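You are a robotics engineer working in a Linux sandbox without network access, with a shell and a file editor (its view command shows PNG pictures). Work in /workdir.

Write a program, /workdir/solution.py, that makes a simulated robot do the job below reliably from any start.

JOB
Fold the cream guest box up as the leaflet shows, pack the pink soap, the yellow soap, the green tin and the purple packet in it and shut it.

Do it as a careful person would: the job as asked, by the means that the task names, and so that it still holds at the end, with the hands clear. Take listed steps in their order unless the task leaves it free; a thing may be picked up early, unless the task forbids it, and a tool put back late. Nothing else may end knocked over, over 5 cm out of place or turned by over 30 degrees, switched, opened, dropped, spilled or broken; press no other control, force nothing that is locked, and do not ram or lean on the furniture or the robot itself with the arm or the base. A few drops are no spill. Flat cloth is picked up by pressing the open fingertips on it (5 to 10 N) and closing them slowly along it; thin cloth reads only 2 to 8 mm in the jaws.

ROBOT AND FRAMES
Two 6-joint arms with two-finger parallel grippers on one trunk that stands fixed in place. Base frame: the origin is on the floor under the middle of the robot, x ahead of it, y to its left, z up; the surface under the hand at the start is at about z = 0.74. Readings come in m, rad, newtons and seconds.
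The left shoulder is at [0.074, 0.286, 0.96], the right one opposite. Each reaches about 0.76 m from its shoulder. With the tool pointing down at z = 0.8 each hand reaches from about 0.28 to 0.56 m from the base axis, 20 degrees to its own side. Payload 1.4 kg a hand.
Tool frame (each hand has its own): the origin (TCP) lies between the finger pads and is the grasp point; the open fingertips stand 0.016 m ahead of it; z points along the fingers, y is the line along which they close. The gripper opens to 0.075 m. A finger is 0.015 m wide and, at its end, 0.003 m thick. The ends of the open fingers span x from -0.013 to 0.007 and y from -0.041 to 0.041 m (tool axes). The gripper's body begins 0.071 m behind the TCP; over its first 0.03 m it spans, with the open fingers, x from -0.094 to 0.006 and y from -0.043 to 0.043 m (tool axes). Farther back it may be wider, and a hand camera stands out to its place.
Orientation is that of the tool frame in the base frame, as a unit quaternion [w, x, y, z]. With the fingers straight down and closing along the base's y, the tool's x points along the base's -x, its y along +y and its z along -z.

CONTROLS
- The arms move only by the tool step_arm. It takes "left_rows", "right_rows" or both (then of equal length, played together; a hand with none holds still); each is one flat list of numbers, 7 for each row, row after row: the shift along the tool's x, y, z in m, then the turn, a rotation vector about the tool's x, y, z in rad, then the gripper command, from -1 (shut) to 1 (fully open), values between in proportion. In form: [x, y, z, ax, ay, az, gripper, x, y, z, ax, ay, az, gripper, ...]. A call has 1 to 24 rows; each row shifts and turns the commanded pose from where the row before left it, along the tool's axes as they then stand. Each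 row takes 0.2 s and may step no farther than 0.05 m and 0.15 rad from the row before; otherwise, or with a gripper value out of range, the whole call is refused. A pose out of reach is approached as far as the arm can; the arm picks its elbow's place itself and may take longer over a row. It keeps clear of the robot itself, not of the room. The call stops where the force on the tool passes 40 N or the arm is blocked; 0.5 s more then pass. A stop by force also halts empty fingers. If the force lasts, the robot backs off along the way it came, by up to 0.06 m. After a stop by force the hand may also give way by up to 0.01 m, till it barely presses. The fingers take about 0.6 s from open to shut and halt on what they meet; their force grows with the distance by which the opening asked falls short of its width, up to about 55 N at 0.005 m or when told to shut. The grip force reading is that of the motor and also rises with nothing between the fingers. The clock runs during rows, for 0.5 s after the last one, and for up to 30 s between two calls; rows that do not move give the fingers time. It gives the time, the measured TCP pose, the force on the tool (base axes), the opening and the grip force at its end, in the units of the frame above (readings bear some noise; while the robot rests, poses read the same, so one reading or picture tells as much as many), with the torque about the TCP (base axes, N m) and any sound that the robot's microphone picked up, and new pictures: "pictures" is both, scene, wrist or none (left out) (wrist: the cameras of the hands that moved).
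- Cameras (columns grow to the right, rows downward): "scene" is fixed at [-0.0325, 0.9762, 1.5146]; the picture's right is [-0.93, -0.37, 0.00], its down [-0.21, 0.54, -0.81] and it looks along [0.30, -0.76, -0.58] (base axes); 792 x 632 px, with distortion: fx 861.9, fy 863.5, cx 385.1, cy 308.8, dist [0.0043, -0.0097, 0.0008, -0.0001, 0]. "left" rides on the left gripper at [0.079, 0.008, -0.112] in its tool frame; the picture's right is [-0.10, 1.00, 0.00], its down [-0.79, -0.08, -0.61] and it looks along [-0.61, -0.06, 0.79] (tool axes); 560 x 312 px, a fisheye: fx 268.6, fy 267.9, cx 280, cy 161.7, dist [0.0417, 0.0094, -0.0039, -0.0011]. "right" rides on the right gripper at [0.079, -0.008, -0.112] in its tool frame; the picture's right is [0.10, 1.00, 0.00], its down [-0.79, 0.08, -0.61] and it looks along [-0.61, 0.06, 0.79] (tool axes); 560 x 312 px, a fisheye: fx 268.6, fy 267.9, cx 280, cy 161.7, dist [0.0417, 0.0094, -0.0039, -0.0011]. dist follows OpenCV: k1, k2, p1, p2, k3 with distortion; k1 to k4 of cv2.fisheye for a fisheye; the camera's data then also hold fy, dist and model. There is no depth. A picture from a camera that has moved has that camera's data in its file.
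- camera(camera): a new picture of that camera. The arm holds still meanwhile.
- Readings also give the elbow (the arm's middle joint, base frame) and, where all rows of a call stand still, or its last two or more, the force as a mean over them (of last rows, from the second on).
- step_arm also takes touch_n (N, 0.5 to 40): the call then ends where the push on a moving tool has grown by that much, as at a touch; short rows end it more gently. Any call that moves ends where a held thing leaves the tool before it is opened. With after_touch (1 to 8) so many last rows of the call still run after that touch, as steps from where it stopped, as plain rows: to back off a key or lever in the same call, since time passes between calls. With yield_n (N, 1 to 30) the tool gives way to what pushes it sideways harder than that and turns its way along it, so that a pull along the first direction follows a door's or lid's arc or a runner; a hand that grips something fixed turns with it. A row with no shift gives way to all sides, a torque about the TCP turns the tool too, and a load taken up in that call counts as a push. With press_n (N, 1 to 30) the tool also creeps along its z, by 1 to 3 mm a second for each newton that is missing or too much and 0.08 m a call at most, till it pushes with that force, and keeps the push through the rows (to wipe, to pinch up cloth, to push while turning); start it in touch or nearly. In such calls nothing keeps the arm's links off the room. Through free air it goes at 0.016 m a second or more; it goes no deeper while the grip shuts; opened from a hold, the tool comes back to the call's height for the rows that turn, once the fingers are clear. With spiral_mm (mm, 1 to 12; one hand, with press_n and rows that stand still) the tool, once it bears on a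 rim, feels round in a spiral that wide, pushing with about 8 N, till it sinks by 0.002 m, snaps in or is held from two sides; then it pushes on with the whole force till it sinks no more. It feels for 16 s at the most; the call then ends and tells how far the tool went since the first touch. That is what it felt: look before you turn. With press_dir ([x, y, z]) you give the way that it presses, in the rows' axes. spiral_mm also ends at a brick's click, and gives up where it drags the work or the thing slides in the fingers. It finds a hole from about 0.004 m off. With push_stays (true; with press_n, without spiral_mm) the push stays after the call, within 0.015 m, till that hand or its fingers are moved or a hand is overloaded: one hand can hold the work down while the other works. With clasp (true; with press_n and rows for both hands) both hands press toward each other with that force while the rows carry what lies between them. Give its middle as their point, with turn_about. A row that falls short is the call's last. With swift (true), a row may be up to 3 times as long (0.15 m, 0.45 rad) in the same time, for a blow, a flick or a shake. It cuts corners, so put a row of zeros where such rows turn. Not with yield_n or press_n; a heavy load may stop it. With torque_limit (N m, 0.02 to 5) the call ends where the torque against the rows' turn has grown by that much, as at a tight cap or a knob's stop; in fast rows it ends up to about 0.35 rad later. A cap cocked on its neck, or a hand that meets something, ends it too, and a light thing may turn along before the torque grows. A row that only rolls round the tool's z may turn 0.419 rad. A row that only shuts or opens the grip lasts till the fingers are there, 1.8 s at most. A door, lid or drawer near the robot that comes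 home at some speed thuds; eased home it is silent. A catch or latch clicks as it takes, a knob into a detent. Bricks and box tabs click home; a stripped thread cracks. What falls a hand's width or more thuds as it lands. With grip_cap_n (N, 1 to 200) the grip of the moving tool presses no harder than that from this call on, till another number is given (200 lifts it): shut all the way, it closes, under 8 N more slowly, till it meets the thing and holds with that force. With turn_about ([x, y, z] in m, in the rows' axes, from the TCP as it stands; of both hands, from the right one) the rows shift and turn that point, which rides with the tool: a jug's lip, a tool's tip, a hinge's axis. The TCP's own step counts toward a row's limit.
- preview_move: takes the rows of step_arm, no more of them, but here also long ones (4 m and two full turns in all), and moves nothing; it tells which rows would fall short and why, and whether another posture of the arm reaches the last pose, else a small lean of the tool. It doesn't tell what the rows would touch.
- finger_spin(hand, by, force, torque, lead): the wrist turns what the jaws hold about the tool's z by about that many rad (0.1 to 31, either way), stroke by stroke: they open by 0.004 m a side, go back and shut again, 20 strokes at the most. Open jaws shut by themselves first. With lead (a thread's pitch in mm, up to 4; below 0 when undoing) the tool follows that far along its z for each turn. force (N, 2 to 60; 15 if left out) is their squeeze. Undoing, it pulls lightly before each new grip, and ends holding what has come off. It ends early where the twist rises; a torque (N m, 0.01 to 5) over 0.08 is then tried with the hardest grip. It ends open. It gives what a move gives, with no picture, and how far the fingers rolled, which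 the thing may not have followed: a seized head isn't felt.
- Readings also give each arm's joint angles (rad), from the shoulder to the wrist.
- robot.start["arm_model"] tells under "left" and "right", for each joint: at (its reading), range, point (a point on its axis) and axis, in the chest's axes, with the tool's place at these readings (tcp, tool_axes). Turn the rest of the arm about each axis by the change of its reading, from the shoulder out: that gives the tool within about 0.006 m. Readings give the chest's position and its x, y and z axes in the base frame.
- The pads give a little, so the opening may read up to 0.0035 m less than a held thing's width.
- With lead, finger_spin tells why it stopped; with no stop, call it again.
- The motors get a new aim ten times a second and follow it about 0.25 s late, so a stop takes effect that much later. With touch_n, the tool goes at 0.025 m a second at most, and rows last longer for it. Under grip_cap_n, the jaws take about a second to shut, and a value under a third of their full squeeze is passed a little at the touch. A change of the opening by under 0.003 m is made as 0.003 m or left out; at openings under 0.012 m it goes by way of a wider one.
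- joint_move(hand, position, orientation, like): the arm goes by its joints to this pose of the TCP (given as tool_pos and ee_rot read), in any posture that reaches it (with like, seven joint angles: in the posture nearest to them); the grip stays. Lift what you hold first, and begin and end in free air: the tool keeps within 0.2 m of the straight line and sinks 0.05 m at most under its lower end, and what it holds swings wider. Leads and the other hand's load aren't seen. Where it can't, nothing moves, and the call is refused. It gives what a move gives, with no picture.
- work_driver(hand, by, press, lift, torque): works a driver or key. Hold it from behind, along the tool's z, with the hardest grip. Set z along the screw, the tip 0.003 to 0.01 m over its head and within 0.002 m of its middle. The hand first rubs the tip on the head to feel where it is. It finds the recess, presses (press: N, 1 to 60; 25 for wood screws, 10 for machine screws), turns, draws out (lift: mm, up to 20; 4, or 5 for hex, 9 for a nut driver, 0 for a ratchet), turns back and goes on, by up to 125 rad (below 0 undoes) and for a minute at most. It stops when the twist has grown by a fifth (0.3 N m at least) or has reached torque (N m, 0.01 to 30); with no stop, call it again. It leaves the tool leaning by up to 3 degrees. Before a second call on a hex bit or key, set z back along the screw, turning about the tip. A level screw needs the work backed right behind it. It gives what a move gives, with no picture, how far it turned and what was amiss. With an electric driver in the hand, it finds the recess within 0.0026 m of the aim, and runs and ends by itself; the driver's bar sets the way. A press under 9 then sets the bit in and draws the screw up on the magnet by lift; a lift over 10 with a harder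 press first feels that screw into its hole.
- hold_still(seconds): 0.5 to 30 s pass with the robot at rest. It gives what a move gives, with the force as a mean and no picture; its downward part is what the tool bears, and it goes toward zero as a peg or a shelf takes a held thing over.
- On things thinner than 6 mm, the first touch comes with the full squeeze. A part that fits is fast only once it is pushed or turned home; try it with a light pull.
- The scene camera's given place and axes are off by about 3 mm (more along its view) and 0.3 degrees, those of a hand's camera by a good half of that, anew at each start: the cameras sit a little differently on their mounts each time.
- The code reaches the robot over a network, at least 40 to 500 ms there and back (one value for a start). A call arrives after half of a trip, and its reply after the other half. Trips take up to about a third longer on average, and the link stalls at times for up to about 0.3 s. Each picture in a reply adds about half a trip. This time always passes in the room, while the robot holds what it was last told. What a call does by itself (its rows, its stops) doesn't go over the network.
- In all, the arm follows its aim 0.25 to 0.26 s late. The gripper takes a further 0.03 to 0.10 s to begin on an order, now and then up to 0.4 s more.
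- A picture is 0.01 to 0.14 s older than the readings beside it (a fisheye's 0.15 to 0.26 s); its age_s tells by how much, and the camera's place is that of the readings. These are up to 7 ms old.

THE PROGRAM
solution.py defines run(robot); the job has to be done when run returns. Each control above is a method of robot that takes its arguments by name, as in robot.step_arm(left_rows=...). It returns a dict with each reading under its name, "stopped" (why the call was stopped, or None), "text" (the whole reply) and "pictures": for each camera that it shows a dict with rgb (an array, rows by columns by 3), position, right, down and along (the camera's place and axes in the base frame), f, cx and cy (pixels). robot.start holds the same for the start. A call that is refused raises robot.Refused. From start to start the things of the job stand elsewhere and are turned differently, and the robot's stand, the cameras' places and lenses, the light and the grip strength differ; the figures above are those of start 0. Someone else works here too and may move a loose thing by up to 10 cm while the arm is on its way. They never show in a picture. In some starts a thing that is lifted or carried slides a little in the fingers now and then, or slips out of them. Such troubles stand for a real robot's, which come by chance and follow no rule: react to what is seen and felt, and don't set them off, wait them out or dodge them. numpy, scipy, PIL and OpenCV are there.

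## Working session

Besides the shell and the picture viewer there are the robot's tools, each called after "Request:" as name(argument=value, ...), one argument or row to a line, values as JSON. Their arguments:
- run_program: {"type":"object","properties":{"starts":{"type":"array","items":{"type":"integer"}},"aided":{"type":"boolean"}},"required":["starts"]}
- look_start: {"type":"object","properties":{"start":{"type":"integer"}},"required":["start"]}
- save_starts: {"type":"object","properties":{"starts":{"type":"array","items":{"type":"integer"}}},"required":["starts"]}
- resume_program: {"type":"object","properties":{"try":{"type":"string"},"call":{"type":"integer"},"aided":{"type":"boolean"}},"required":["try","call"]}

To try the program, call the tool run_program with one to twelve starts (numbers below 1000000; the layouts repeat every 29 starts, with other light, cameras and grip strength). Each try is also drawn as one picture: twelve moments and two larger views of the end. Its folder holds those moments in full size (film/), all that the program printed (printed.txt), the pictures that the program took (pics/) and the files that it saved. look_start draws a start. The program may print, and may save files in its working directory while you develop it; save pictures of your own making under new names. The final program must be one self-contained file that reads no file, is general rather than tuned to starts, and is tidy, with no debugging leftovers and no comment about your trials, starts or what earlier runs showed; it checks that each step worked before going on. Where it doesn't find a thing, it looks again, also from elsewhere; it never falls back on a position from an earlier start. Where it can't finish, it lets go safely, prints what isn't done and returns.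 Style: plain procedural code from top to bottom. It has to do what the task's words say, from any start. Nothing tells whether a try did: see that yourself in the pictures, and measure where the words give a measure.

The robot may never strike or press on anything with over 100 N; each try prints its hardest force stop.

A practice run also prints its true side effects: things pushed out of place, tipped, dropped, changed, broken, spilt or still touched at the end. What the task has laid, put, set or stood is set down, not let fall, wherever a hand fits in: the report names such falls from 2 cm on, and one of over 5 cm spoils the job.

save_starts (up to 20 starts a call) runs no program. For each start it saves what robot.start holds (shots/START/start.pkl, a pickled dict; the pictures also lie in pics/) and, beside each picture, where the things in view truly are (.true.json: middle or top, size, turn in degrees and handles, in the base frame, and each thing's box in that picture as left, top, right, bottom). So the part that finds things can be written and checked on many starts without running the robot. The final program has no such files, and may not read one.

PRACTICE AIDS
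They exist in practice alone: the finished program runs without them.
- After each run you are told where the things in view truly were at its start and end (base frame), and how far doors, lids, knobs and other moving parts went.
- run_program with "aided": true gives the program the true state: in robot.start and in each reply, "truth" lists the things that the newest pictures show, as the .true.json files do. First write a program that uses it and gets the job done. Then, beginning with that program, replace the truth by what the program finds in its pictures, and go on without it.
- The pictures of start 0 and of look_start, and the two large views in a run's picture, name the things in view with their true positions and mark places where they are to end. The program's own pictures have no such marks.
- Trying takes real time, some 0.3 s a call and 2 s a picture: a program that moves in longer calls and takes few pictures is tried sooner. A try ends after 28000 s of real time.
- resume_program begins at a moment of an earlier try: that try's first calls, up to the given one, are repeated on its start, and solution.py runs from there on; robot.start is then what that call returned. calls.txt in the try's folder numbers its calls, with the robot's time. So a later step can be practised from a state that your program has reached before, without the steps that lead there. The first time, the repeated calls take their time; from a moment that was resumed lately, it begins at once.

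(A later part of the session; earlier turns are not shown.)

```bash
cd /workdir && ls && wc -l src/*.py && ls runs | tail -5
```

```text
dev
pics
runs
shots
solution.py
src
src_076
start0
v
   149 src/10_arms.py
   287 src/20_move.py
   150 src/30_see.py
   272 src/40_box.py
   115 src/50_cal.py
   269 src/60_flaps.py
   210 src/65_place.py
   315 src/70_fold.py
   311 src/80_pack.py
   125 src/85_shut.py
    63 src/90_run.py
  2266 total
076_start184
076_start185
076_start186
076_start193
077_start183
```

```bash
cd /workdir && grep -n -i "STANCE" runs/077_start183/log.txt | head -20; cat dev/mk.sh; cat dev/sum.sh; cat dev/hook.py
```

```text
2:1172 STANCE 153 0.86 450,-284 170
4:1188 STANCE 153 0.93 460,-290 None
cd /workdir; cat src/*.py dev/hook.py ${1:+dev/$1.py} > solution.py
for d in runs/$1_*; do echo "== ${d#runs/} $(grep MARK $d/log.txt | awk '{printf "%s@%s/%s ", substr($3,1,6),$1,$5}')"; grep -E 'PRINT|ERR|refused' $d/log.txt | sed 's/PRINT //; s/ was stopped//; s/not between the fingers/nbf/; s/folding the box, //; s/packing it, //' | cut -c1-${2:-110} | uniq -c -f1 | tail -n ${3:-8}; done


# ======================= practice hooks (not part of the final program) =======================
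import pickle, sys, time, os, traceback
np.set_printoptions(precision=1, suppress=True, linewidth=200)
D = dict(T={}, old={}, gauge=None, n=0, fresh=set())
SHORT = {'left side': 'LS', 'right side': 'RS', 'left front ear': 'lfe', 'right front ear': 'rfe', 'left back ear': 'lbe', 'right back ear': 'rbe', 'front wall': 'FW', 'wall top': 'WT', 'inner wall': 'IW', 'back wall': 'BW', 'lid': 'LID', 'left lid wing': 'lw', 'right lid wing': 'rw', 'lid flap': 'fl'}
def log(*a):
    with open('log.txt', 'a') as f: f.write(' '.join(map(str, (f"{job.reading['time_s']:.0f}",) + a)) + '\n')
def print(*a): log('PRINT', *a)
def note(r):
    for t in r.get('truth', []): n = t['name'].replace('cream guest box ', ''); D['T'][n] = t; D['fresh'].add(n)
def fmt(v, n=0): return ','.join(f'{x:.{n}f}' for x in v)
def true_pose():
    b = D['T'].get('cream guest box')
    if not b: return None
    t = np.r_[np.array(b['centre'][:2]) * 1e3, b['yaw']]
    if D['gauge'] is None: return t
    e0, t0 = D['gauge']; return np.r_[from_box(into_box([t[0], t[1], 0], t0), e0)[:2], t[2] - t0[2] + e0[2]]
def pose_err():
    t = true_pose()
    return np.zeros(3) if t is None else np.r_[into_box([t[0], t[1], 0], box.pose)[:2], wrapped(t[2] - box.pose[2])]
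def changed():
    out = []
    for k, v in SHORT.items():
        if k in D['T'] and abs(D['T'][k]['now'] - D['old'].get(k, 0)) > 1.4: D['old'][k] = D['T'][k]['now']; out.append(f"{v}={D['old'][k]:.0f}")
    return ' '.join(out)
class Spy:
    def __init__(s, r): s.r = r; s.start = r.start; s.Refused = getattr(r, 'Refused', KeyError); s.calls = 0; note(r.start)
    def __getattr__(s, name):
        def call(**k):
            try: r = getattr(s.r, name)(**k)
            except s.Refused as e: log('   !! refused', name, str(e)[:150]); raise
            note(r); s.calls += 1
            if name in ('step_arm', 'joint_move'):
                extra = [l.replace('out of reach, approached as far as the arm can', 'OOR')[:160] for l in r['text'].split('\n') if l and not l.startswith(('time_s', 'left_', 'right_', 'chest', 'stops so')) and 'joints allow' not in l]
                if extra: log('   !!', name[0], [e.replace('; the commanded pose is now the measured one', '') for e in extra])
            return r
        return call
_move_together = move_together
def move_together(paths, **k):
    _move_together(paths, **k)
    f = sys._getframe(1)
    if f.f_code.co_name == 'move': f = f.f_back
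    if f.f_code.co_name in ('travel', 'rise'):
        for h in paths:
            with open('track.txt', 'a') as o: o.write(f"{h[0] == 'r':d} " + ' '.join(f'{x:.4f}' for x in np.r_[job.reading['time_s'], arms[h].q, arms[h].heading, link_angles(h, *read_pose(h)) - arms[h].q]) + '\n')
        return
    e = pose_err(); r = job.reading
    log('.', f.f_code.co_name[:9], *[f"{h[0]}:{fmt(measured_tip(h), 1)} F{fmt(np.array(r[h + '_wrist_force']) @ rot_z(box.pose[2]))} g{read_gap(h):.1f}/{r[h + '_gripper_force']:.0f}" for h in paths], 'box' + fmt(e) if abs(e).max() > 2 else '', changed())
_take_view = take_view; VIEWS = []
def take_view(c):
    v = _take_view(c); VIEWS.append({k: x for k, x in v.items() if k != 'edges'}); del VIEWS[:-4]; return v
_fit_box = fit_box
def fit_box(*a, **k):
    r = _fit_box(*a, **k); D['views'] = [{n: x for n, x in v.items() if n != 'edges'} for v in a[0]]; D['q'] = D.get('q', '') + f'{r.found:.0f}/{r.share:.2f}/{min(r.lead, 99):.0f} '; return r
_look = look
def look(hand, *choices, earlier=()):
    loose = [k for s in choices for k in s[0]]
    before = box.pose.copy(), dict(box.folds); D['fresh'] = set(); D['q'] = ''
    try: _look(hand, *choices, earlier=earlier)
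    finally:
        D['n'] += 1; T = {k: D['T'][k]['now'] for k in SHORT if k in D['fresh']}
        pickle.dump(dict(views=D['views'], before=before, loose=choices, after=(box.pose, box.folds), true=(true_pose(), T), known={k: D['T'][k]['now'] for k in SHORT if k in D['T']}), open(f"look{D['n']:02d}.pkl", 'wb'))
        log(f"LOOK{D['n']}", fmt(box.pose), 'e' + fmt(pose_err(), 1), D['q'], *[f"{SHORT[k]}={box.folds[k]:.0f}" + (f"({T[k]:.0f})" if k in T else '') for k in SHORT if k in loose or k in T and abs(T[k] - box.folds[k]) > 5])
_fit_arm = fit_arm
def fit_arm(h, s):
    r = _fit_arm(h, s); D['cal' + h] = f"{h[0]} n{len(s)} res{r:.2f}"; return r
_calibrate = calibrate
def calibrate(n):
    _calibrate(n); D['gauge'] = None; t = true_pose()
    if t is not None: D['gauge'] = box.pose.copy(), t
    log('CAL', D.get('calleft'), D.get('calright'), *[fmt(arms[h].errors[11:14], 1) for h in HANDS])
_survey_table = survey_table
def survey_table():
    _survey_table(); pickle.dump((VIEWS, box.pose, room.clearance), open('survey.pkl', 'wb')); log('SURVEY', room.near_edge, room.far_side.min())
_choose_first_side = choose_first_side
def choose_first_side():
    r = _choose_first_side(); log('PLAN', fmt(box.pose), '->', fmt(r[0]), r[1].name, r[1].heading, 'work', fmt(room.work_place)); return r
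_find_in_view = find_in_view
def find_in_view(v, name):
    r = _find_in_view(v, name); t = D['T'].get(name); D['m'] = D.get('m', 0) + 1; e = ''
    if t and r and D['gauge']: e = 'e' + fmt(from_box(into_box(np.array(t['centre']) * 1e3 - TABLE, D['gauge'][1]), D['gauge'][0]) - r[0] * [1, 1, 0]) + f" yaw{r[1]}({t['yaw']:.0f}) tilt{t.get('tilt')}"
    pickle.dump(({k: x for k, x in v.items() if k != 'edges'}, name, r, t), open(f"find{D['m']:02d}.pkl", 'wb'))
    log(f"FIND{D['m']}", name[:4], r and fmt(into_box(r[0], box.pose)[:2]), e); return r
def mark(name):
    pickle.dump((arms, box, room, D, {k: v for k, v in vars(job).items() if k not in ('robot', 'reading')}), open(f'state_{name}.pkl', 'wb')); log('MARK', name, 'call', job.robot.calls)
def restore(folder, name):
    a, b, r, d, j = pickle.load(open(f'/workdir/runs/{folder}/state_{name}.pkl', 'rb'))
    for h in HANDS: vars(arms[h]).update(vars(a[h]))
    vars(box).update(vars(b)); vars(room).update(vars(r)); D.update(d); vars(job).update(j)
    job.robot.calls = int([l for l in open(f'/workdir/runs/{folder}/log.txt') if f'MARK {name} ' in l][0].split()[-1])
def _marked(f):
    def g(*a): mark(f.__name__); return f(*a)
    g.__name__ = f.__name__
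    return g
for _n in ('fold_side', 'fold_ears', 'fold_front', 'fold_wing', 'fold_lid', 'pack_things', 'shut_lid', 'lock_front', 'tuck_flap'):
    if _n in globals(): globals()[_n] = _marked(globals()[_n])
def prepare(robot):
    if robot.start.get('time_s', 1) == 0 and 'arm_model' in robot.start: return set_up(robot)
    job.robot, job.reading = robot, robot.start
    if 'left_tool_pos' not in robot.start: job.reading = robot.hold_still(seconds=.5)
_run = globals().get('run')
def run(robot):
    robot = Spy(robot)
    try:
        if "main" in globals() and robot.start.get('time_s', 1) != 0: prepare(robot); main()
        else: _run(robot)
    except Exception: log('ERR', repr(sys.exc_info()[1]), [(f.name, f.lineno) for f in traceback.extract_tb(sys.exc_info()[2])][::-1])
    log('END cpu', round(time.process_time()), changed())
def auto_restore():
    import glob
    best = []
    for f in glob.glob('/workdir/runs/*/log.txt'):
        if f.split('/')[-2] < '067' or os.path.dirname(f) == os.getcwd(): continue
        seen = set()
        for l in open(f).readlines()[::-1]:
            w = l.split()
            if len(w) > 2 and w[1] == 'MARK' and w[2] not in seen:
                seen.add(w[2]); p = os.path.dirname(f) + f'/state_{w[2]}.pkl'
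                if abs(float(w[0]) - job.robot.start['time_s']) < 25 and os.path.exists(p):
                    a = pickle.load(open(p, 'rb'))[0]
                    best.append((abs(float(w[0]) - job.robot.start['time_s']) + sum(np.linalg.norm(a[h].command[0] - read_pose(h)[0]) for h in HANDS) / 20, f.split('/')[-2], w[2], int(w[-1])))
    _, folder, name, calls = min(best); restore(folder, name); job.robot.calls = calls; log('RESUMED', folder, name); return name
_match_stance = match_stance
def match_stance(views, thing, place):
    r = _match_stance(views, thing, place); D['st'] = D.get('st', 0) + 1
    pickle.dump(([{n: x for n, x in v.items() if n != 'edges'} for v in views], thing, place), open(f"stance{D['st']}.pkl", 'wb'))
    log('STANCE', thing.hue, f'{r[0]:.2f}', fmt(r[1][:2]), r[2]); return r
```

```bash
cd /workdir && cat src/90_run.py src/85_shut.py
```

```text
# ---------------------------------------------------------------------------------- the job

def clear_hands():
    for hand in HANDS:
        try:
            if arms[hand].pinning:
                unpin(hand)
            elif arms[hand].push.any() or arms[hand].squeeze or aimed_tip(hand)[0][2] < 50:
                let_go(hand)
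            (x, y, _), R = aimed_tip(hand)
            if can_hold(hand, (x, y, 170), R, box.pose):
                rise(hand, 170)
            step_aside(hand)
        except (InterruptedError, job.robot.Refused) as reason:
            print(f'the {hand} hand could not be taken aside: {reason}')


def attempt(stage, *details):
    """Carry out a stage of the job; if it fails, get both hands clear and take it up again."""
    for _ in range(2):
        try:
            return stage(*details)
        except (RuntimeError, InterruptedError) as reason:
            print(f'{stage.__name__} is begun again: {reason}')
            clear_hands()
    return stage(*details)


def fold_box():
    first = attempt(place_blank)
    attempt(stand_up, first)
    signs = sorted(SIDE, key=lambda sign: sign * first.hinge[0], reverse=True)
    for sign in signs:
        attempt(fold_side, sign)
    for sign in signs[::-1]:
        attempt(fold_ears, sign)
    attempt(fold_front)
    for sign in SIDE:
        attempt(fold_wing, sign)
    attempt(fold_lid)


def pack_things():
    attempt(draw_box_nearer, room.work_place)
    for name in THINGS:
        attempt(pack_thing, name)


def run(robot):
    set_up(robot)
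    to_do = ['folding the box', 'packing it', 'shutting it']
    try:
        fold_box()
        to_do.pop(0)
        pack_things()
        to_do.pop(0)
        attempt(shut_lid)
        print('the box is folded, packed and shut')
    except (RuntimeError, InterruptedError, robot.Refused) as reason:
        print(f'not done: {", ".join(to_do)} ({reason})')
    clear_hands()


# ---------------------------------------------------------------------------------- shutting

TUCK_TOTAL = 155    # of back wall and lid: the flap's edge then hangs just over the front wall
LOWERED_LID = {'back wall': 90.0, 'lid': 68.5, 'lid flap': 54.0}
SHUT_LID = {'back wall': 87.0, 'lid': 96.0, 'lid flap': 84.0}
RELEASED_LID = {'back wall': 52.0, 'lid': 50.0, 'lid flap': 50.0}


def pushing_lid(wall, total, force, extra=NO_PUSH):
    """The left fingertip on the lid's back, or the finger against its top edge while it leans back."""
    p = on_lid(wall, total, 65, -HALF)
    p[1] = max(p[1], on_lid(wall, total, 124.5)[1]) + 1
    return to(p, attitude(0, min(25, 27 - 0.6 * (total - TUCK_TOTAL)), 90), 74, lid_push(total, force) + extra)


def lower_lid():
    """Push the lid over from behind, while the right hand backs the box up at its front wall."""
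    def pushed(total):
        share = min(1, (total - start) / 45)
        force = share if total - lid < 90 else 2.6
        return pushing_lid(min(90, total - lid - 4 * share), total, force, (0, 0, -0.3 * force))

    lid, start = box.folds['lid'], min(lid_total(), 130)
    arms['right'].finger = 0
    rise('right', 75)
    travel('right', (0, -95, 60), from_front(38), 0)
    move('right', to((0, -78, 32)), WAIT, to((0, -69, 32)), WAIT, speed=10)
    arms['left'].finger = -LID_FLAP.outer_finger
    first = pushed(start)
    top = on_lid(start - lid, start, 150)[2] + 20
    rise('left', top)
    travel('left', (0, first['p'][1] + 50, top), first['R'], 74)
    move('left', to(first['p'] + [0, 40, 0]))
    move('left', first, speed=12)
    way = [pushed(total) for total in np.linspace(start, 137, 11)[1:]]
    backing = [to(push=-point['push'] * [0, 1, 0]) for point in way]
    move_together({'left': way + [WAIT], 'right': backing + [WAIT]}, speed=10)
    move_together({'left': [pushing_lid(90, TUCK_TOTAL, 2.6), WAIT], 'right': [to(push=(0, 1, 0)), WAIT]}, speed=6)
    if measured_tip('left')[2] > 79:
        raise InterruptedError('a wing does not go in')
    box.folds.update(LOWERED_LID)
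    move('right', to(push=NO_PUSH), to((0, -125, 45)))


def tuck_flap():
    """Bend the springy flap in with the right fingertips, and lower it behind the front wall with the lid."""
    def bending(total, fold, force, off=0):
        along, out = (np.r_[0, cos_sin(total + fold - turn)] for turn in (0, 90))
        p = on_lid(wall, total, 123.1) + 22 * along + (HALF + off) * out
        return to(p + [0, -2, -0.6], from_front(17, 8), 0, (0, force, 0))

    def together(sink, total, fold, force):
        backing = pushing_lid(90, TUCK_TOTAL + sink, 2.6, (0, -0.75 * force, -0.1 * force))
        move_together({'left': [backing, WAIT], 'right': [bending(total, fold, force), WAIT]}, speed=5)
        if measured_tip('right')[1] > -36:
            raise InterruptedError('the fingers slid off the lid flap')

    look_from('right', *FRONT_VIEW, lid_states((85, 91), (54, 84)), any_fold('lid flap', 20, 100))
    move('left', pushing_lid(90, TUCK_TOTAL, 2.6), WAIT, speed=6)
    wall, start, fold = np.clip(box.folds['back wall'], 86, 91), lid_total(), box.folds['lid flap']
    if not 150 < start < 166:
        raise InterruptedError('the lid is not where its flap can be tucked in')
    travel('right', bending(start, fold, 0, 35)['p'], from_front(17, 8), 0)
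    move('right', bending(start, fold, 0, 8), WAIT, speed=15)
    move('right', bending(start, fold, 0), WAIT, speed=4)
    together(0, (start + 165) / 2, (fold + 104) / 2, 2)
    for force in (4.5, 5.5, 6):
        for sink, total in ((0, 164), (7, 167), (13, 171)):
            together(sink, total, 104, force)
        together(20, 171, 104, force / 2)
        if measured_tip('left')[2] < 53.5 and measured_tip('right')[2] < 50:
            break
    else:
        raise InterruptedError('the lid flap does not go in')
    move_together({'left': [pushing_lid(90, TUCK_TOTAL + 20, 2.6), WAIT],
                   'right': [to(push=NO_PUSH), to(aimed_tip('right')[0] + [0, -7, 20]), to((0, -95, 70))]}, speed=10)


def reach_onto_lid():
    arms['left'].finger = -LID_FLAP.outer_finger
    touching = pushing_lid(90, min(lid_total(), 170), 0)
    rise('left', 110)
    travel('left', touching['p'] + [0, 0, 40], touching['R'], 74)
    move('left', touching, speed=8)


def press_lid_home():
    move('left', pushing_lid(90, 183, 7), WAIT, speed=5)
    if measured_tip('left')[2] > 44:
        raise InterruptedError('the lid does not go down')
    hold_still(15)
    box.folds.update(SHUT_LID)


def release_lid():
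    move_together({'left': [to(push=NO_PUSH)], 'right': [to(push=NO_PUSH), to((0, -110, 70))]}, speed=12)
    move('left', to((0, max(135, measured_tip('left')[1]), 160)), speed=15)
    hold_still(4)


def shut_lid():
    states = [{**state, 'lid flap': flap} for state in lid_states((42, 63), (14, 70)) + lid_states((82, 90), (60, 99))
              for flap, totals in ((50.0, (0, 170)), (87.0, (163, 190))) if totals[0] < sum(state.values()) < totals[1]]
    for _ in range(3):
        if off_place() > 70:
            bring_to_work_place(30)
        try:
            if lid_total() > 162 and box.folds['lid flap'] > 72:    # the flap is behind the front wall
                reach_onto_lid()
            else:
                lower_lid()
                tuck_flap()
            press_lid_home()
            pressed_home = True
        except (InterruptedError, RuntimeError) as reason:
            print(f'shutting was stopped: {reason}')
            box.folds.update(RELEASED_LID)
            pressed_home = False
        release_lid()
        look_from('right', *FRONT_VIEW, states)
        if pressed_home and lid_total() > 174:
            return
    raise RuntimeError('the lid does not stay shut')
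```

```bash
cd /workdir && export OMP_NUM_THREADS=1 OPENBLAS_NUM_THREADS=1 && sh dev/mk.sh && python3 -c "import ast;ast.parse(open('solution.py').read())" && for s in 187 188 189 190 191 192 193 194 195 196 197 198 199 200 201 202; do echo -n "$s:$((s%29)) "; done; echo; for s in 116 118 121 122 124 128 130 131 132 135 136 139 154 155 156 162 163 166 167 169 170 171 172 173 174 175 176 177 178 179 180 181 182 183 184 185 186 193; do echo -n "$((s%29)) "; done | tr ' ' '\n' | sort -n | uniq | tr '\n' ' '; df -h . | tail -1
```

```text
187:13 188:14 189:15 190:16 191:17 192:18 193:19 194:20 195:21 196:22 197:23 198:24 199:25 200:26 201:27 202:28 
0 1 2 3 4 5 6 7 8 9 10 11 12 14 15 16 17 18 19 20 21 22 23 24 25 26 27 28 /dev/vda        252G   19G   63G  23% /
```

Request:
run_program(
  starts=[193,187,189,190,191,194,195,196,197,199,201,202],
  aided=true,
)

```text
start 193: the program ran to its end; ended at 1214 s after 727 calls; force stops 0; side effects: none; picture: runs/078_start193/film.png
truly, at the start (base frame, m): cream guest box middle [0.505, 0.178, 0.741], turned -4.0 degrees; pink soap middle [0.417, -0.152, 0.756], turned 69.0 degrees; cream guest box inside top [0.505, 0.179, 0.743], turned -4.0 degrees; yellow soap middle [0.446, -0.073, 0.756], turned 69.0 degrees; green tin middle [0.346, -0.125, 0.755], turned 69.0 degrees; purple packet middle [0.375, -0.046, 0.756], turned 69.0 degrees; cream guest box left front ear middle [0.393, 0.098, 0.741], turned to -0.0 degrees (shut 90.0, open 0.0); cream guest box left side middle [0.399, 0.185, 0.741], turned to 0.0 degrees (shut 90.0, open 0.0); cherry wood tray middle [0.396, -0.099, 0.746], turned 69.0 degrees; cream guest box left back ear middle [0.405, 0.27, 0.741], turned to 0.0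 degrees (shut 90.0, open 0.0); cream guest box front wall middle [0.499, 0.091, 0.741], turned to -0.0 degrees (shut 90.0, open 0.0); cream guest box wall top middle [0.497, 0.069, 0.741], turned to -0.0 degrees (shut 90.0, open 0.0); cream guest box inner wall middle [0.495, 0.046, 0.741], turned to 0.0 degrees (shut 90.0, open 0.0); cream guest box back wall middle [0.511, 0.264, 0.741], turned to -0.0 degrees (shut 90.0, open 0.0); cream guest box left lid wing middle [0.421, 0.354, 0.741], turned to 0.0 degrees (shut 90.0, open 0.0); cream guest box lid middle [0.517, 0.344, 0.741], turned to 0.0 degrees (shut 90.0, open 0.0)
truly, at the end (base frame, m): cream guest box middle [0.386, 0.143, 0.741], turned -2.0 degrees; cream guest box inside top [0.386, 0.145, 0.743], turned -2.0 degrees; cherry wood tray middle [0.396, -0.099, 0.746], turned 69.0 degrees; cream guest box left back ear middle [0.323, 0.209, 0.761], turned to 89.3 degrees (shut 90.0, open 0.0); cream guest box back wall middle [0.387, 0.211, 0.761], turned to 86.9 degrees (shut 90.0, open 0.0); cream guest box left lid wing middle [0.304, 0.151, 0.763], turned to 89.1 degrees (shut 90.0, open 0.0); cream guest box left side middle [0.299, 0.146, 0.761], turned to 89.6 degrees (shut 90.0, open 0.0); cream guest box lid middle [0.386, 0.15, 0.778], turned to 95.5 degrees (shut 90.0, open 0.0); cream guest box wall top middle [0.384, 0.08, 0.781], turned to 82.5 degrees (shut 90.0, open 0.0); cream guest box left front ear middle [0.321, 0.082, 0.761], turned to 89.5 degrees (shut 90.0, open 0.0); cream guest box front wall middle [0.384, 0.076, 0.761], turned to 89.3 degrees (shut 90.0, open 0.0); cream guest box inner wall middle [0.384, 0.084, 0.762], turned to 96.3 degrees (shut 90.0, open 0.0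); cream guest box right side middle [0.472, 0.141, 0.761], turned to 89.5 degrees (shut 90.0, open 0.0); muddy handkerchief middle [0.147, -0.582, 0.761], its own corners [[0.267, -0.502, 0.761], [0.074, -0.462, 0.761], [0.033, -0.657, 0.761], [0.226, -0.697, 0.761]], 100% lying open; damp guest towel middle [0.502, -0.622, 0.775], its own corners [[0.593, -0.591, 0.763], [0.494, -0.536, 0.763], [0.344, -0.714, 0.763], [0.599, -0.728, 0.764]], 49% lying open
truly, parts that move: cream guest box left front ear turns from 90 (shut) to 0 (open) degrees: -0 at the start, -12.9 to 146.7 on the way, 89.5 at the end; cream guest box left side turns from 90 (shut) to 0 (open) degrees: 0 at the start, 0 to 142.3 on the way, 89.6 at the end; cream guest box left back ear turns from 90 (shut) to 0 (open) degrees: 0 at the start, -13.2 to 146.5 on the way, 89.3 at the end; cream guest box front wall turns from 90 (shut) to 0 (open) degrees: -0 at the start, -1.4 to 90.5 on the way, 89.3 at the end; cream guest box wall top turns from 90 (shut) to 0 (open) degrees: -0 at the start, -0.1 to 98.4 on the way, 82.5 at the end; cream guest box inner wall turns from 90 (shut) to 0 (open) degrees: 0 at the start, -3.5 to 110.5 on the way, 96.3 at the end; cream guest box back wall turns from 90 (shut) to 0 (open) degrees: -0 at the start, -0.2 to 90.7 on the way, 86.9 at the end; cream guest box left lid wing turns from 90 (shut) to 0 (open) degrees: 0 at the start, 0 to 161.6 on the way, 89.1 at the end

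start 187: the program ran to its end; ended at 1230 s after 748 calls; force stops 0; side effects: none; picture: runs/078_start187/film.png
truly, at the start (base frame, m): cream guest box middle [0.391, 0.182, 0.741], turned -30.0 degrees; pink soap middle [0.397, -0.226, 0.756], turned 19.0 degrees; cream guest box inside top [0.391, 0.184, 0.743], turned -30.0 degrees; yellow soap middle [0.476, -0.199, 0.756], turned 19.0 degrees; green tin middle [0.372, -0.154, 0.755], turned 19.0 degrees; purple packet middle [0.451, -0.127, 0.756], turned 19.0 degrees; cherry wood tray middle [0.424, -0.177, 0.746], turned 19.0 degrees; cream guest box left front ear middle [0.255, 0.16, 0.741], turned to -0.0 degrees (shut 90.0, open 0.0); cream guest box inner wall middle [0.324, 0.069, 0.741], turned to 0.0 degrees (shut 90.0, open 0.0); cream guest box wall top middle [0.335, 0.088, 0.741], turned to -0.0 degrees (shut 90.0, open 0.0); cream guest box front wall middle [0.347, 0.108, 0.741], turned to -0.0 degrees (shut 90.0, open 0.0); cream guest box left side middle [0.299, 0.236, 0.741], turned to 0.0 degrees (shut 90.0, open 0.0); cream guest box right front ear middle [0.438, 0.053, 0.741], turned to -0.0 degrees (shut 90.0, open 0.0); cream guest box left back ear middle [0.342, 0.31, 0.741], turned to 0.0 degrees (shut 90.0, open 0.0); cream guest box right side middle [0.482, 0.129, 0.741], turned to 0.0 degrees (shut 90.0, open 0.0); cream guest box back wall middle [0.434, 0.257, 0.741], turned to -0.0 degrees (shut 90.0, open 0.0)
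truly, at the end (base frame, m): cream guest box middle [0.373, 0.08, 0.741], turned -5.0 degrees; cream guest box inside top [0.373, 0.082, 0.743], turned -5.0 degrees; cherry wood tray middle [0.424, -0.177, 0.746], turned 19.0 degrees; cream guest box wall top middle [0.367, 0.017, 0.781], turned to 83.6 degrees (shut 90.0, open 0.0); cream guest box front wall middle [0.367, 0.014, 0.761], turned to 89.2 degrees (shut 90.0, open 0.0); cream guest box left front ear middle [0.305, 0.023, 0.761], turned to 89.5 degrees (shut 90.0, open 0.0); cream guest box inner wall middle [0.368, 0.021, 0.762], turned to 95.3 degrees (shut 90.0, open 0.0); cream guest box back wall middle [0.379, 0.148, 0.761], turned to 87.0 degrees (shut 90.0, open 0.0); cream guest box left lid wing middle [0.292, 0.093, 0.763], turned to 90.9 degrees (shut 90.0, open 0.0); cream guest box left side middle [0.287, 0.088, 0.761], turned to 89.7 degrees (shut 90.0, open 0.0); cream guest box lid middle [0.374, 0.087, 0.777], turned to 96.0 degrees (shut 90.0, open 0.0); cream guest box right side middle [0.459, 0.072, 0.761], turned to 89.7 degrees (shut 90.0, open 0.0); damp guest towel middle [0.402, -0.672, 0.775], its own corners [[0.493, -0.641, 0.763], [0.394, -0.586, 0.763], [0.244, -0.764, 0.763], [0.499, -0.778, 0.764]], 49% lying open
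truly, parts that move: cream guest box left front ear turns from 90 (shut) to 0 (open) degrees: -0 at the start, -10.4 to 147.4 on the way, 89.5 at the end; cream guest box inner wall turns from 90 (shut) to 0 (open) degrees: 0 at the start, -2.2 to 110.9 on the way, 95.3 at the end; cream guest box wall top turns from 90 (shut) to 0 (open) degrees: -0 at the start, -0.1 to 97.2 on the way, 83.6 at the end; cream guest box front wall turns from 90 (shut) to 0 (open) degrees: -0 at the start, -2.5 to 90.2 on the way, 89.2 at the end; cream guest box left side turns from 90 (shut) to 0 (open) degrees: 0 at the start, 0 to 141.1 on the way, 89.7 at the end; cream guest box right front ear turns from 90 (shut) to 0 (open) degrees: -0 at the start, -23.6 to 146.9 on the way, 89.5 at the end; cream guest box left back ear turns from 90 (shut) to 0 (open) degrees: 0 at the start, -10.7 to 146.4 on the way, 89.6 at the end; cream guest box right side turns from 90 (shut) to 0 (open) degrees: 0 at the start, 0 to 146.3 on the way, 89.7 at the end

start 189: the program ran to its end; ended at 1388 s after 733 calls; force stops 0; side effects: none; picture: runs/078_start189/film.png
truly, at the start (base frame, m): cream guest box middle [0.442, 0.07, 0.741], turned 33.0 degrees; pink soap middle [0.506, -0.255, 0.756], turned 87.0 degrees; cream guest box inside top [0.441, 0.071, 0.743], turned 33.0 degrees; yellow soap middle [0.51, -0.171, 0.756], turned 87.0 degrees; green tin middle [0.43, -0.251, 0.755], turned 87.0 degrees; purple packet middle [0.434, -0.167, 0.756], turned 87.0 degrees; cherry wood tray middle [0.47, -0.211, 0.746], turned 87.0 degrees; cream guest box left back ear middle [0.307, 0.085, 0.741], turned to 0.0 degrees (shut 90.0, open 0.0); cream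 guest box left side middle [0.352, 0.012, 0.741], turned to 0.0 degrees (shut 90.0, open 0.0); cream guest box left lid wing middle [0.269, 0.161, 0.741], turned to 0.0 degrees (shut 90.0, open 0.0); cream guest box left front ear middle [0.399, -0.061, 0.741], turned to -0.0 degrees (shut 90.0, open 0.0); cream guest box back wall middle [0.395, 0.142, 0.741], turned to -0.0 degrees (shut 90.0, open 0.0); cream guest box lid middle [0.352, 0.211, 0.741], turned to 0.0 degrees (shut 90.0, open 0.0); cream guest box front wall middle [0.488, -0.003, 0.741], turned to -0.0 degrees (shut 90.0, open 0.0); cream guest box wall top middle [0.5, -0.023, 0.741], turned to -0.0 degrees (shut 90.0, open 0.0); cream guest box inner wall middle [0.513, -0.041, 0.741], turned to 0.0 degrees (shut 90.0, open 0.0)
truly, at the end (base frame, m): cream guest box middle [0.369, 0.097, 0.741], turned 0.0 degrees; cream guest box inside top [0.369, 0.098, 0.743], turned 0.0 degrees; cherry wood tray middle [0.47, -0.211, 0.746], turned 87.0 degrees; cream guest box back wall middle [0.368, 0.164, 0.761], turned to 87.0 degrees (shut 90.0, open 0.0); cream guest box wall top middle [0.369, 0.033, 0.781], turned to 89.1 degrees (shut 90.0, open 0.0); cream guest box left front ear middle [0.307, 0.033, 0.761], turned to 89.5 degrees (shut 90.0, open 0.0); cream guest box front wall middle [0.369, 0.03, 0.761], turned to 89.2 degrees (shut 90.0, open 0.0); cream guest box inner wall middle [0.369, 0.037, 0.761], turned to 89.8 degrees (shut 90.0, open 0.0); cream guest box left lid wing middle [0.286, 0.101, 0.763], turned to 89.8 degrees (shut 90.0, open 0.0); cream guest box lid middle [0.368, 0.104, 0.777], turned to 96.1 degrees (shut 90.0, open 0.0); cream guest box left side middle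 [0.282, 0.096, 0.761], turned to 89.7 degrees (shut 90.0, open 0.0); cream guest box right side middle [0.455, 0.097, 0.761], turned to 89.7 degrees (shut 90.0, open 0.0)
truly, parts that move: cream guest box left back ear turns from 90 (shut) to 0 (open) degrees: 0 at the start, -11.7 to 146.4 on the way, 89.4 at the end; cream guest box left side turns from 90 (shut) to 0 (open) degrees: 0 at the start, 0 to 141.6 on the way, 89.7 at the end; cream guest box left lid wing turns from 90 (shut) to 0 (open) degrees: 0 at the start, 0 to 161.8 on the way, 89.8 at the end; cream guest box left front ear turns from 90 (shut) to 0 (open) degrees: -0 at the start, -11.4 to 147.3 on the way, 89.5 at the end; cream guest box back wall turns from 90 (shut) to 0 (open) degrees: -0 at the start, -0.2 to 90.7 on the way, 87 at the end; cream guest box lid turns from 90 (shut) to 0 (open) degrees: 0 at the start, -2.3 to 96.1 on the way, 96.1 at the end; cream guest box front wall turns from 90 (shut) to 0 (open) degrees: -0 at the start, -2.4 to 90.3 on the way, 89.2 at the end; cream guest box wall top turns from 90 (shut) to 0 (open) degrees: -0 at the start, -0.2 to 98.3 on the way, 89.1 at the end

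start 190: the program ran to its end; ended at 1224 s after 741 calls; force stops 0; side effects: none; picture: runs/078_start190/film.png
truly, at the start (base frame, m): cream guest box middle [0.517, 0.135, 0.741], turned -22.0 degrees; pink soap middle [0.378, -0.156, 0.756], turned -46.0 degrees; cream guest box inside top [0.518, 0.137, 0.743], turned -22.0 degrees; yellow soap middle [0.437, -0.216, 0.756], turned -46.0 degrees; green tin middle [0.432, -0.102, 0.755], turned -46.0 degrees; purple packet middle [0.491, -0.162, 0.756], turned -46.0 degrees; muddy handkerchief middle [0.147, -0.582, 0.761], its own corners [[0.267, -0.502, 0.761], [0.074, -0.462, 0.761], [0.033, -0.657, 0.761], [0.226, -0.697, 0.761]], 100% lying open; damp guest towel middle [0.502, -0.622, 0.775], its own corners [[0.593, -0.591, 0.763], [0.494, -0.536, 0.763], [0.344, -0.714, 0.763], [0.599, -0.728, 0.764]], 49% lying open; cream guest box left front ear middle [0.386, 0.094, 0.741], turned to -0.0 degrees (shut 90.0, open 0.0); cream guest box left side middle [0.419, 0.175, 0.741], turned to 0.0 degrees (shut 90.0, open 0.0); cream guest box inner wall middle [0.468, 0.013, 0.741], turned to 0.0 degrees (shut 90.0, open 0.0); cream guest box wall top middle [0.477, 0.034, 0.741], turned to -0.0 degrees (shut 90.0, open 0.0); cream guest box front wall middle [0.485, 0.055, 0.741], turned to -0.0 degrees (shut 90.0, open 0.0); cream guest box left back ear middle [0.451, 0.254, 0.741], turned to 0.0 degrees (shut 90.0, open 0.0); cherry wood tray middle [0.435, -0.159, 0.746], turned -46.0 degrees; cream guest box back wall middle [0.55, 0.215, 0.741], turned to -0.0 degrees (shut 90.0, open 0.0)
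truly, at the end (base frame, m): cream guest box middle [0.381, 0.093, 0.741], turned 1.0 degrees; cream guest box inside top [0.381, 0.094, 0.743], turned 1.0 degrees; cherry wood tray middle [0.435, -0.159, 0.746], turned -46.0 degrees; cream guest box left back ear middle [0.315, 0.155, 0.761], turned to 89.4 degrees (shut 90.0, open 0.0); cream guest box back wall middle [0.38, 0.16, 0.761], turned to 87.0 degrees (shut 90.0, open 0.0); cream guest box left front ear middle [0.319, 0.028, 0.761], turned to 89.5 degrees (shut 90.0, open 0.0); cream guest box wall top middle [0.381, 0.029, 0.781], turned to 85.5 degrees (shut 90.0, open 0.0); cream guest box front wall middle [0.381, 0.026, 0.761], turned to 89.2 degrees (shut 90.0, open 0.0); cream guest box inner wall middle [0.381, 0.033, 0.762], turned to 93.5 degrees (shut 90.0, open 0.0); cream guest box left lid wing middle [0.3, 0.097, 0.763], turned to 96.0 degrees (shut 90.0, open 0.0); cream guest box lid middle [0.38, 0.1, 0.777], turned to 96.0 degrees (shut 90.0, open 0.0); cream guest box left side middle [0.294, 0.091, 0.761], turned to 89.7 degrees (shut 90.0, open 0.0); muddy handkerchief middle [0.147, -0.582, 0.761], its own corners [[0.267, -0.502, 0.761], [0.074, -0.462, 0.761], [0.033, -0.657, 0.761], [0.226, -0.697, 0.761]], 100% lying open; cream guest box right side middle [0.467, 0.094, 0.761], turned to 89.7 degrees (shut 90.0, open 0.0); damp guest towel middle [0.502, -0.622, 0.775], its own corners [[0.593, -0.591, 0.763], [0.494, -0.536, 0.763], [0.344, -0.714, 0.763], [0.599, -0.728, 0.764]], 49% lying open
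truly, parts that move: cream guest box left front ear turns from 90 (shut) to 0 (open) degrees: -0 at the start, -20.5 to 147 on the way, 89.5 at the end; cream guest box left side turns from 90 (shut) to 0 (open) degrees: 0 at the start, 0 to 145.2 on the way, 89.7 at the end; cream guest box inner wall turns from 90 (shut) to 0 (open) degrees: 0 at the start, -0.3 to 109.9 on the way, 93.5 at the end; cream guest box wall top turns from 90 (shut) to 0 (open) degrees: -0 at the start, -0.4 to 97.7 on the way, 85.5 at the end; cream guest box front wall turns from 90 (shut) to 0 (open) degrees: -0 at the start, -2 to 90 on the way, 89.2 at the end; cream guest box left back ear turns from 90 (shut) to 0 (open) degrees: 0 at the start, -21 to 146.4 on the way, 89.4 at the end; cream guest box back wall turns from 90 (shut) to 0 (open) degrees: -0 at the start, -0.2 to 90.7 on the way, 87 at the end; cream guest box left lid wing turns from 90 (shut) to 0 (open) degrees: 0 at the start, 0 to 163 on the way, 96 at the end

start 191: the program ran to its end; ended at 1457 s after 758 calls; force stops 0; side effects: none; picture: runs/078_start191/film.png
truly, at the start (base frame, m): cream guest box middle [0.329, 0.206, 0.741], turned -15.0 degrees; pink soap middle [0.459, -0.147, 0.756], turned 139.0 degrees; cream guest box inside top [0.33, 0.208, 0.743], turned -15.0 degrees; yellow soap middle [0.395, -0.092, 0.756], turned 139.0 degrees; green tin middle [0.409, -0.204, 0.755], turned 139.0 degrees; purple packet middle [0.345, -0.15, 0.756], turned 139.0 degrees; cherry wood tray middle [0.402, -0.148, 0.746], turned 139.0 degrees; cream guest box front wall middle [0.308, 0.123, 0.741], turned to -0.0 degrees (shut 90.0, open 0.0); cream guest box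 wall top middle [0.302, 0.101, 0.741], turned to -0.0 degrees (shut 90.0, open 0.0); cream guest box inner wall middle [0.296, 0.079, 0.741], turned to 0.0 degrees (shut 90.0, open 0.0); cream guest box left front ear middle [0.205, 0.148, 0.741], turned to -0.0 degrees (shut 90.0, open 0.0); cream guest box right front ear middle [0.41, 0.095, 0.741], turned to -0.0 degrees (shut 90.0, open 0.0); cream guest box left side middle [0.227, 0.233, 0.741], turned to 0.0 degrees (shut 90.0, open 0.0); cream guest box right side middle [0.432, 0.18, 0.741], turned to 0.0 degrees (shut 90.0, open 0.0); cream guest box back wall middle [0.351, 0.29, 0.741], turned to -0.0 degrees (shut 90.0, open 0.0); cream guest box left back ear middle [0.248, 0.316, 0.741], turned to 0.0 degrees (shut 90.0, open 0.0)
truly, at the end (base frame, m): cream guest box middle [0.353, 0.097, 0.741], turned -8.0 degrees; cream guest box inside top [0.353, 0.098, 0.743], turned -8.0 degrees; cherry wood tray middle [0.402, -0.148, 0.746], turned 139.0 degrees; cream guest box left back ear middle [0.298, 0.169, 0.761], turned to 89.4 degrees (shut 90.0, open 0.0); cream guest box back wall middle [0.363, 0.164, 0.761], turned to 87.0 degrees (shut 90.0, open 0.0); cream guest box wall top middle [0.344, 0.034, 0.781], turned to 88.9 degrees (shut 90.0, open 0.0); cream guest box front wall middle [0.343, 0.031, 0.761], turned to 89.2 degrees (shut 90.0, open 0.0); cream guest box inner wall middle [0.344, 0.038, 0.761], turned to 90.1 degrees (shut 90.0, open 0.0); cream guest box left front ear middle [0.282, 0.043, 0.761], turned to 89.5 degrees (shut 90.0, open 0.0); cream guest box left lid wing middle [0.274, 0.114, 0.763], turned to 94.4 degrees (shut 90.0, open 0.0); guest box leaflet middle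 [0.609, 0.284, 0.873], turned -98.0 degrees; cream guest box left side middle [0.267, 0.109, 0.761], turned to 89.7 degrees (shut 90.0, open 0.0); cream guest box lid middle [0.354, 0.104, 0.777], turned to 96.0 degrees (shut 90.0, open 0.0); damp guest towel middle [0.352, -0.622, 0.775], its own corners [[0.443, -0.591, 0.763], [0.344, -0.536, 0.763], [0.194, -0.714, 0.763], [0.449, -0.728, 0.764]], 49% lying open; cream guest box right side middle [0.439, 0.084, 0.761], turned to 89.7 degrees (shut 90.0, open 0.0)
truly, parts that move: cream guest box front wall turns from 90 (shut) to 0 (open) degrees: -0 at the start, -1.4 to 90.2 on the way, 89.2 at the end; cream guest box wall top turns from 90 (shut) to 0 (open) degrees: -0 at the start, -0.3 to 98.1 on the way, 88.9 at the end; cream guest box inner wall turns from 90 (shut) to 0 (open) degrees: 0 at the start, 0 to 105.3 on the way, 90.1 at the end; cream guest box left front ear turns from 90 (shut) to 0 (open) degrees: -0 at the start, -17.2 to 146.7 on the way, 89.5 at the end; cream guest box right front ear turns from 90 (shut) to 0 (open) degrees: -0 at the start, -22.7 to 147 on the way, 89.5 at the end; cream guest box left side turns from 90 (shut) to 0 (open) degrees: 0 at the start, 0 to 143.8 on the way, 89.7 at the end; cream guest box right side turns from 90 (shut) to 0 (open) degrees: 0 at the start, 0 to 146 on the way, 89.7 at the end; cream guest box back wall turns from 90 (shut) to 0 (open) degrees: -0 at the start, -0.4 to 90.7 on the way, 87 at the end

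start 194: the program ran to its end; ended at 1314 s after 735 calls; force stops 0; side effects: none; picture: runs/078_start194/film.png
truly, at the start (base frame, m): cream guest box middle [0.445, 0.122, 0.741], turned 7.0 degrees; pink soap middle [0.429, -0.233, 0.756], turned -56.0 degrees; cream guest box inside top [0.445, 0.124, 0.743], turned 7.0 degrees; yellow soap middle [0.476, -0.303, 0.756], turned -56.0 degrees; green tin middle [0.492, -0.191, 0.755], turned -56.0 degrees; purple packet middle [0.539, -0.261, 0.756], turned -56.0 degrees; cream guest box left side middle [0.339, 0.11, 0.741], turned to 0.0 degrees (shut 90.0, open 0.0); cream guest box left front ear middle [0.35, 0.023, 0.741], turned to -0.0 degrees (shut 90.0, open 0.0); cherry wood tray middle [0.484, -0.247, 0.746], turned -56.0 degrees; cream guest box left back ear middle [0.329, 0.195, 0.741], turned to 0.0 degrees (shut 90.0, open 0.0); cream guest box front wall middle [0.455, 0.037, 0.741], turned to -0.0 degrees (shut 90.0, open 0.0); cream guest box wall top middle [0.458, 0.014, 0.741], turned to -0.0 degrees (shut 90.0, open 0.0); cream guest box inner wall middle [0.46, -0.008, 0.741], turned to 0.0 degrees (shut 90.0, open 0.0); cream guest box left lid wing middle [0.329, 0.279, 0.741], turned to 0.0 degrees (shut 90.0, open 0.0); cream guest box back wall middle [0.434, 0.208, 0.741], turned to -0.0 degrees (shut 90.0, open 0.0); cream guest box lid middle [0.425, 0.288, 0.741], turned to 0.0 degrees (shut 90.0, open 0.0)
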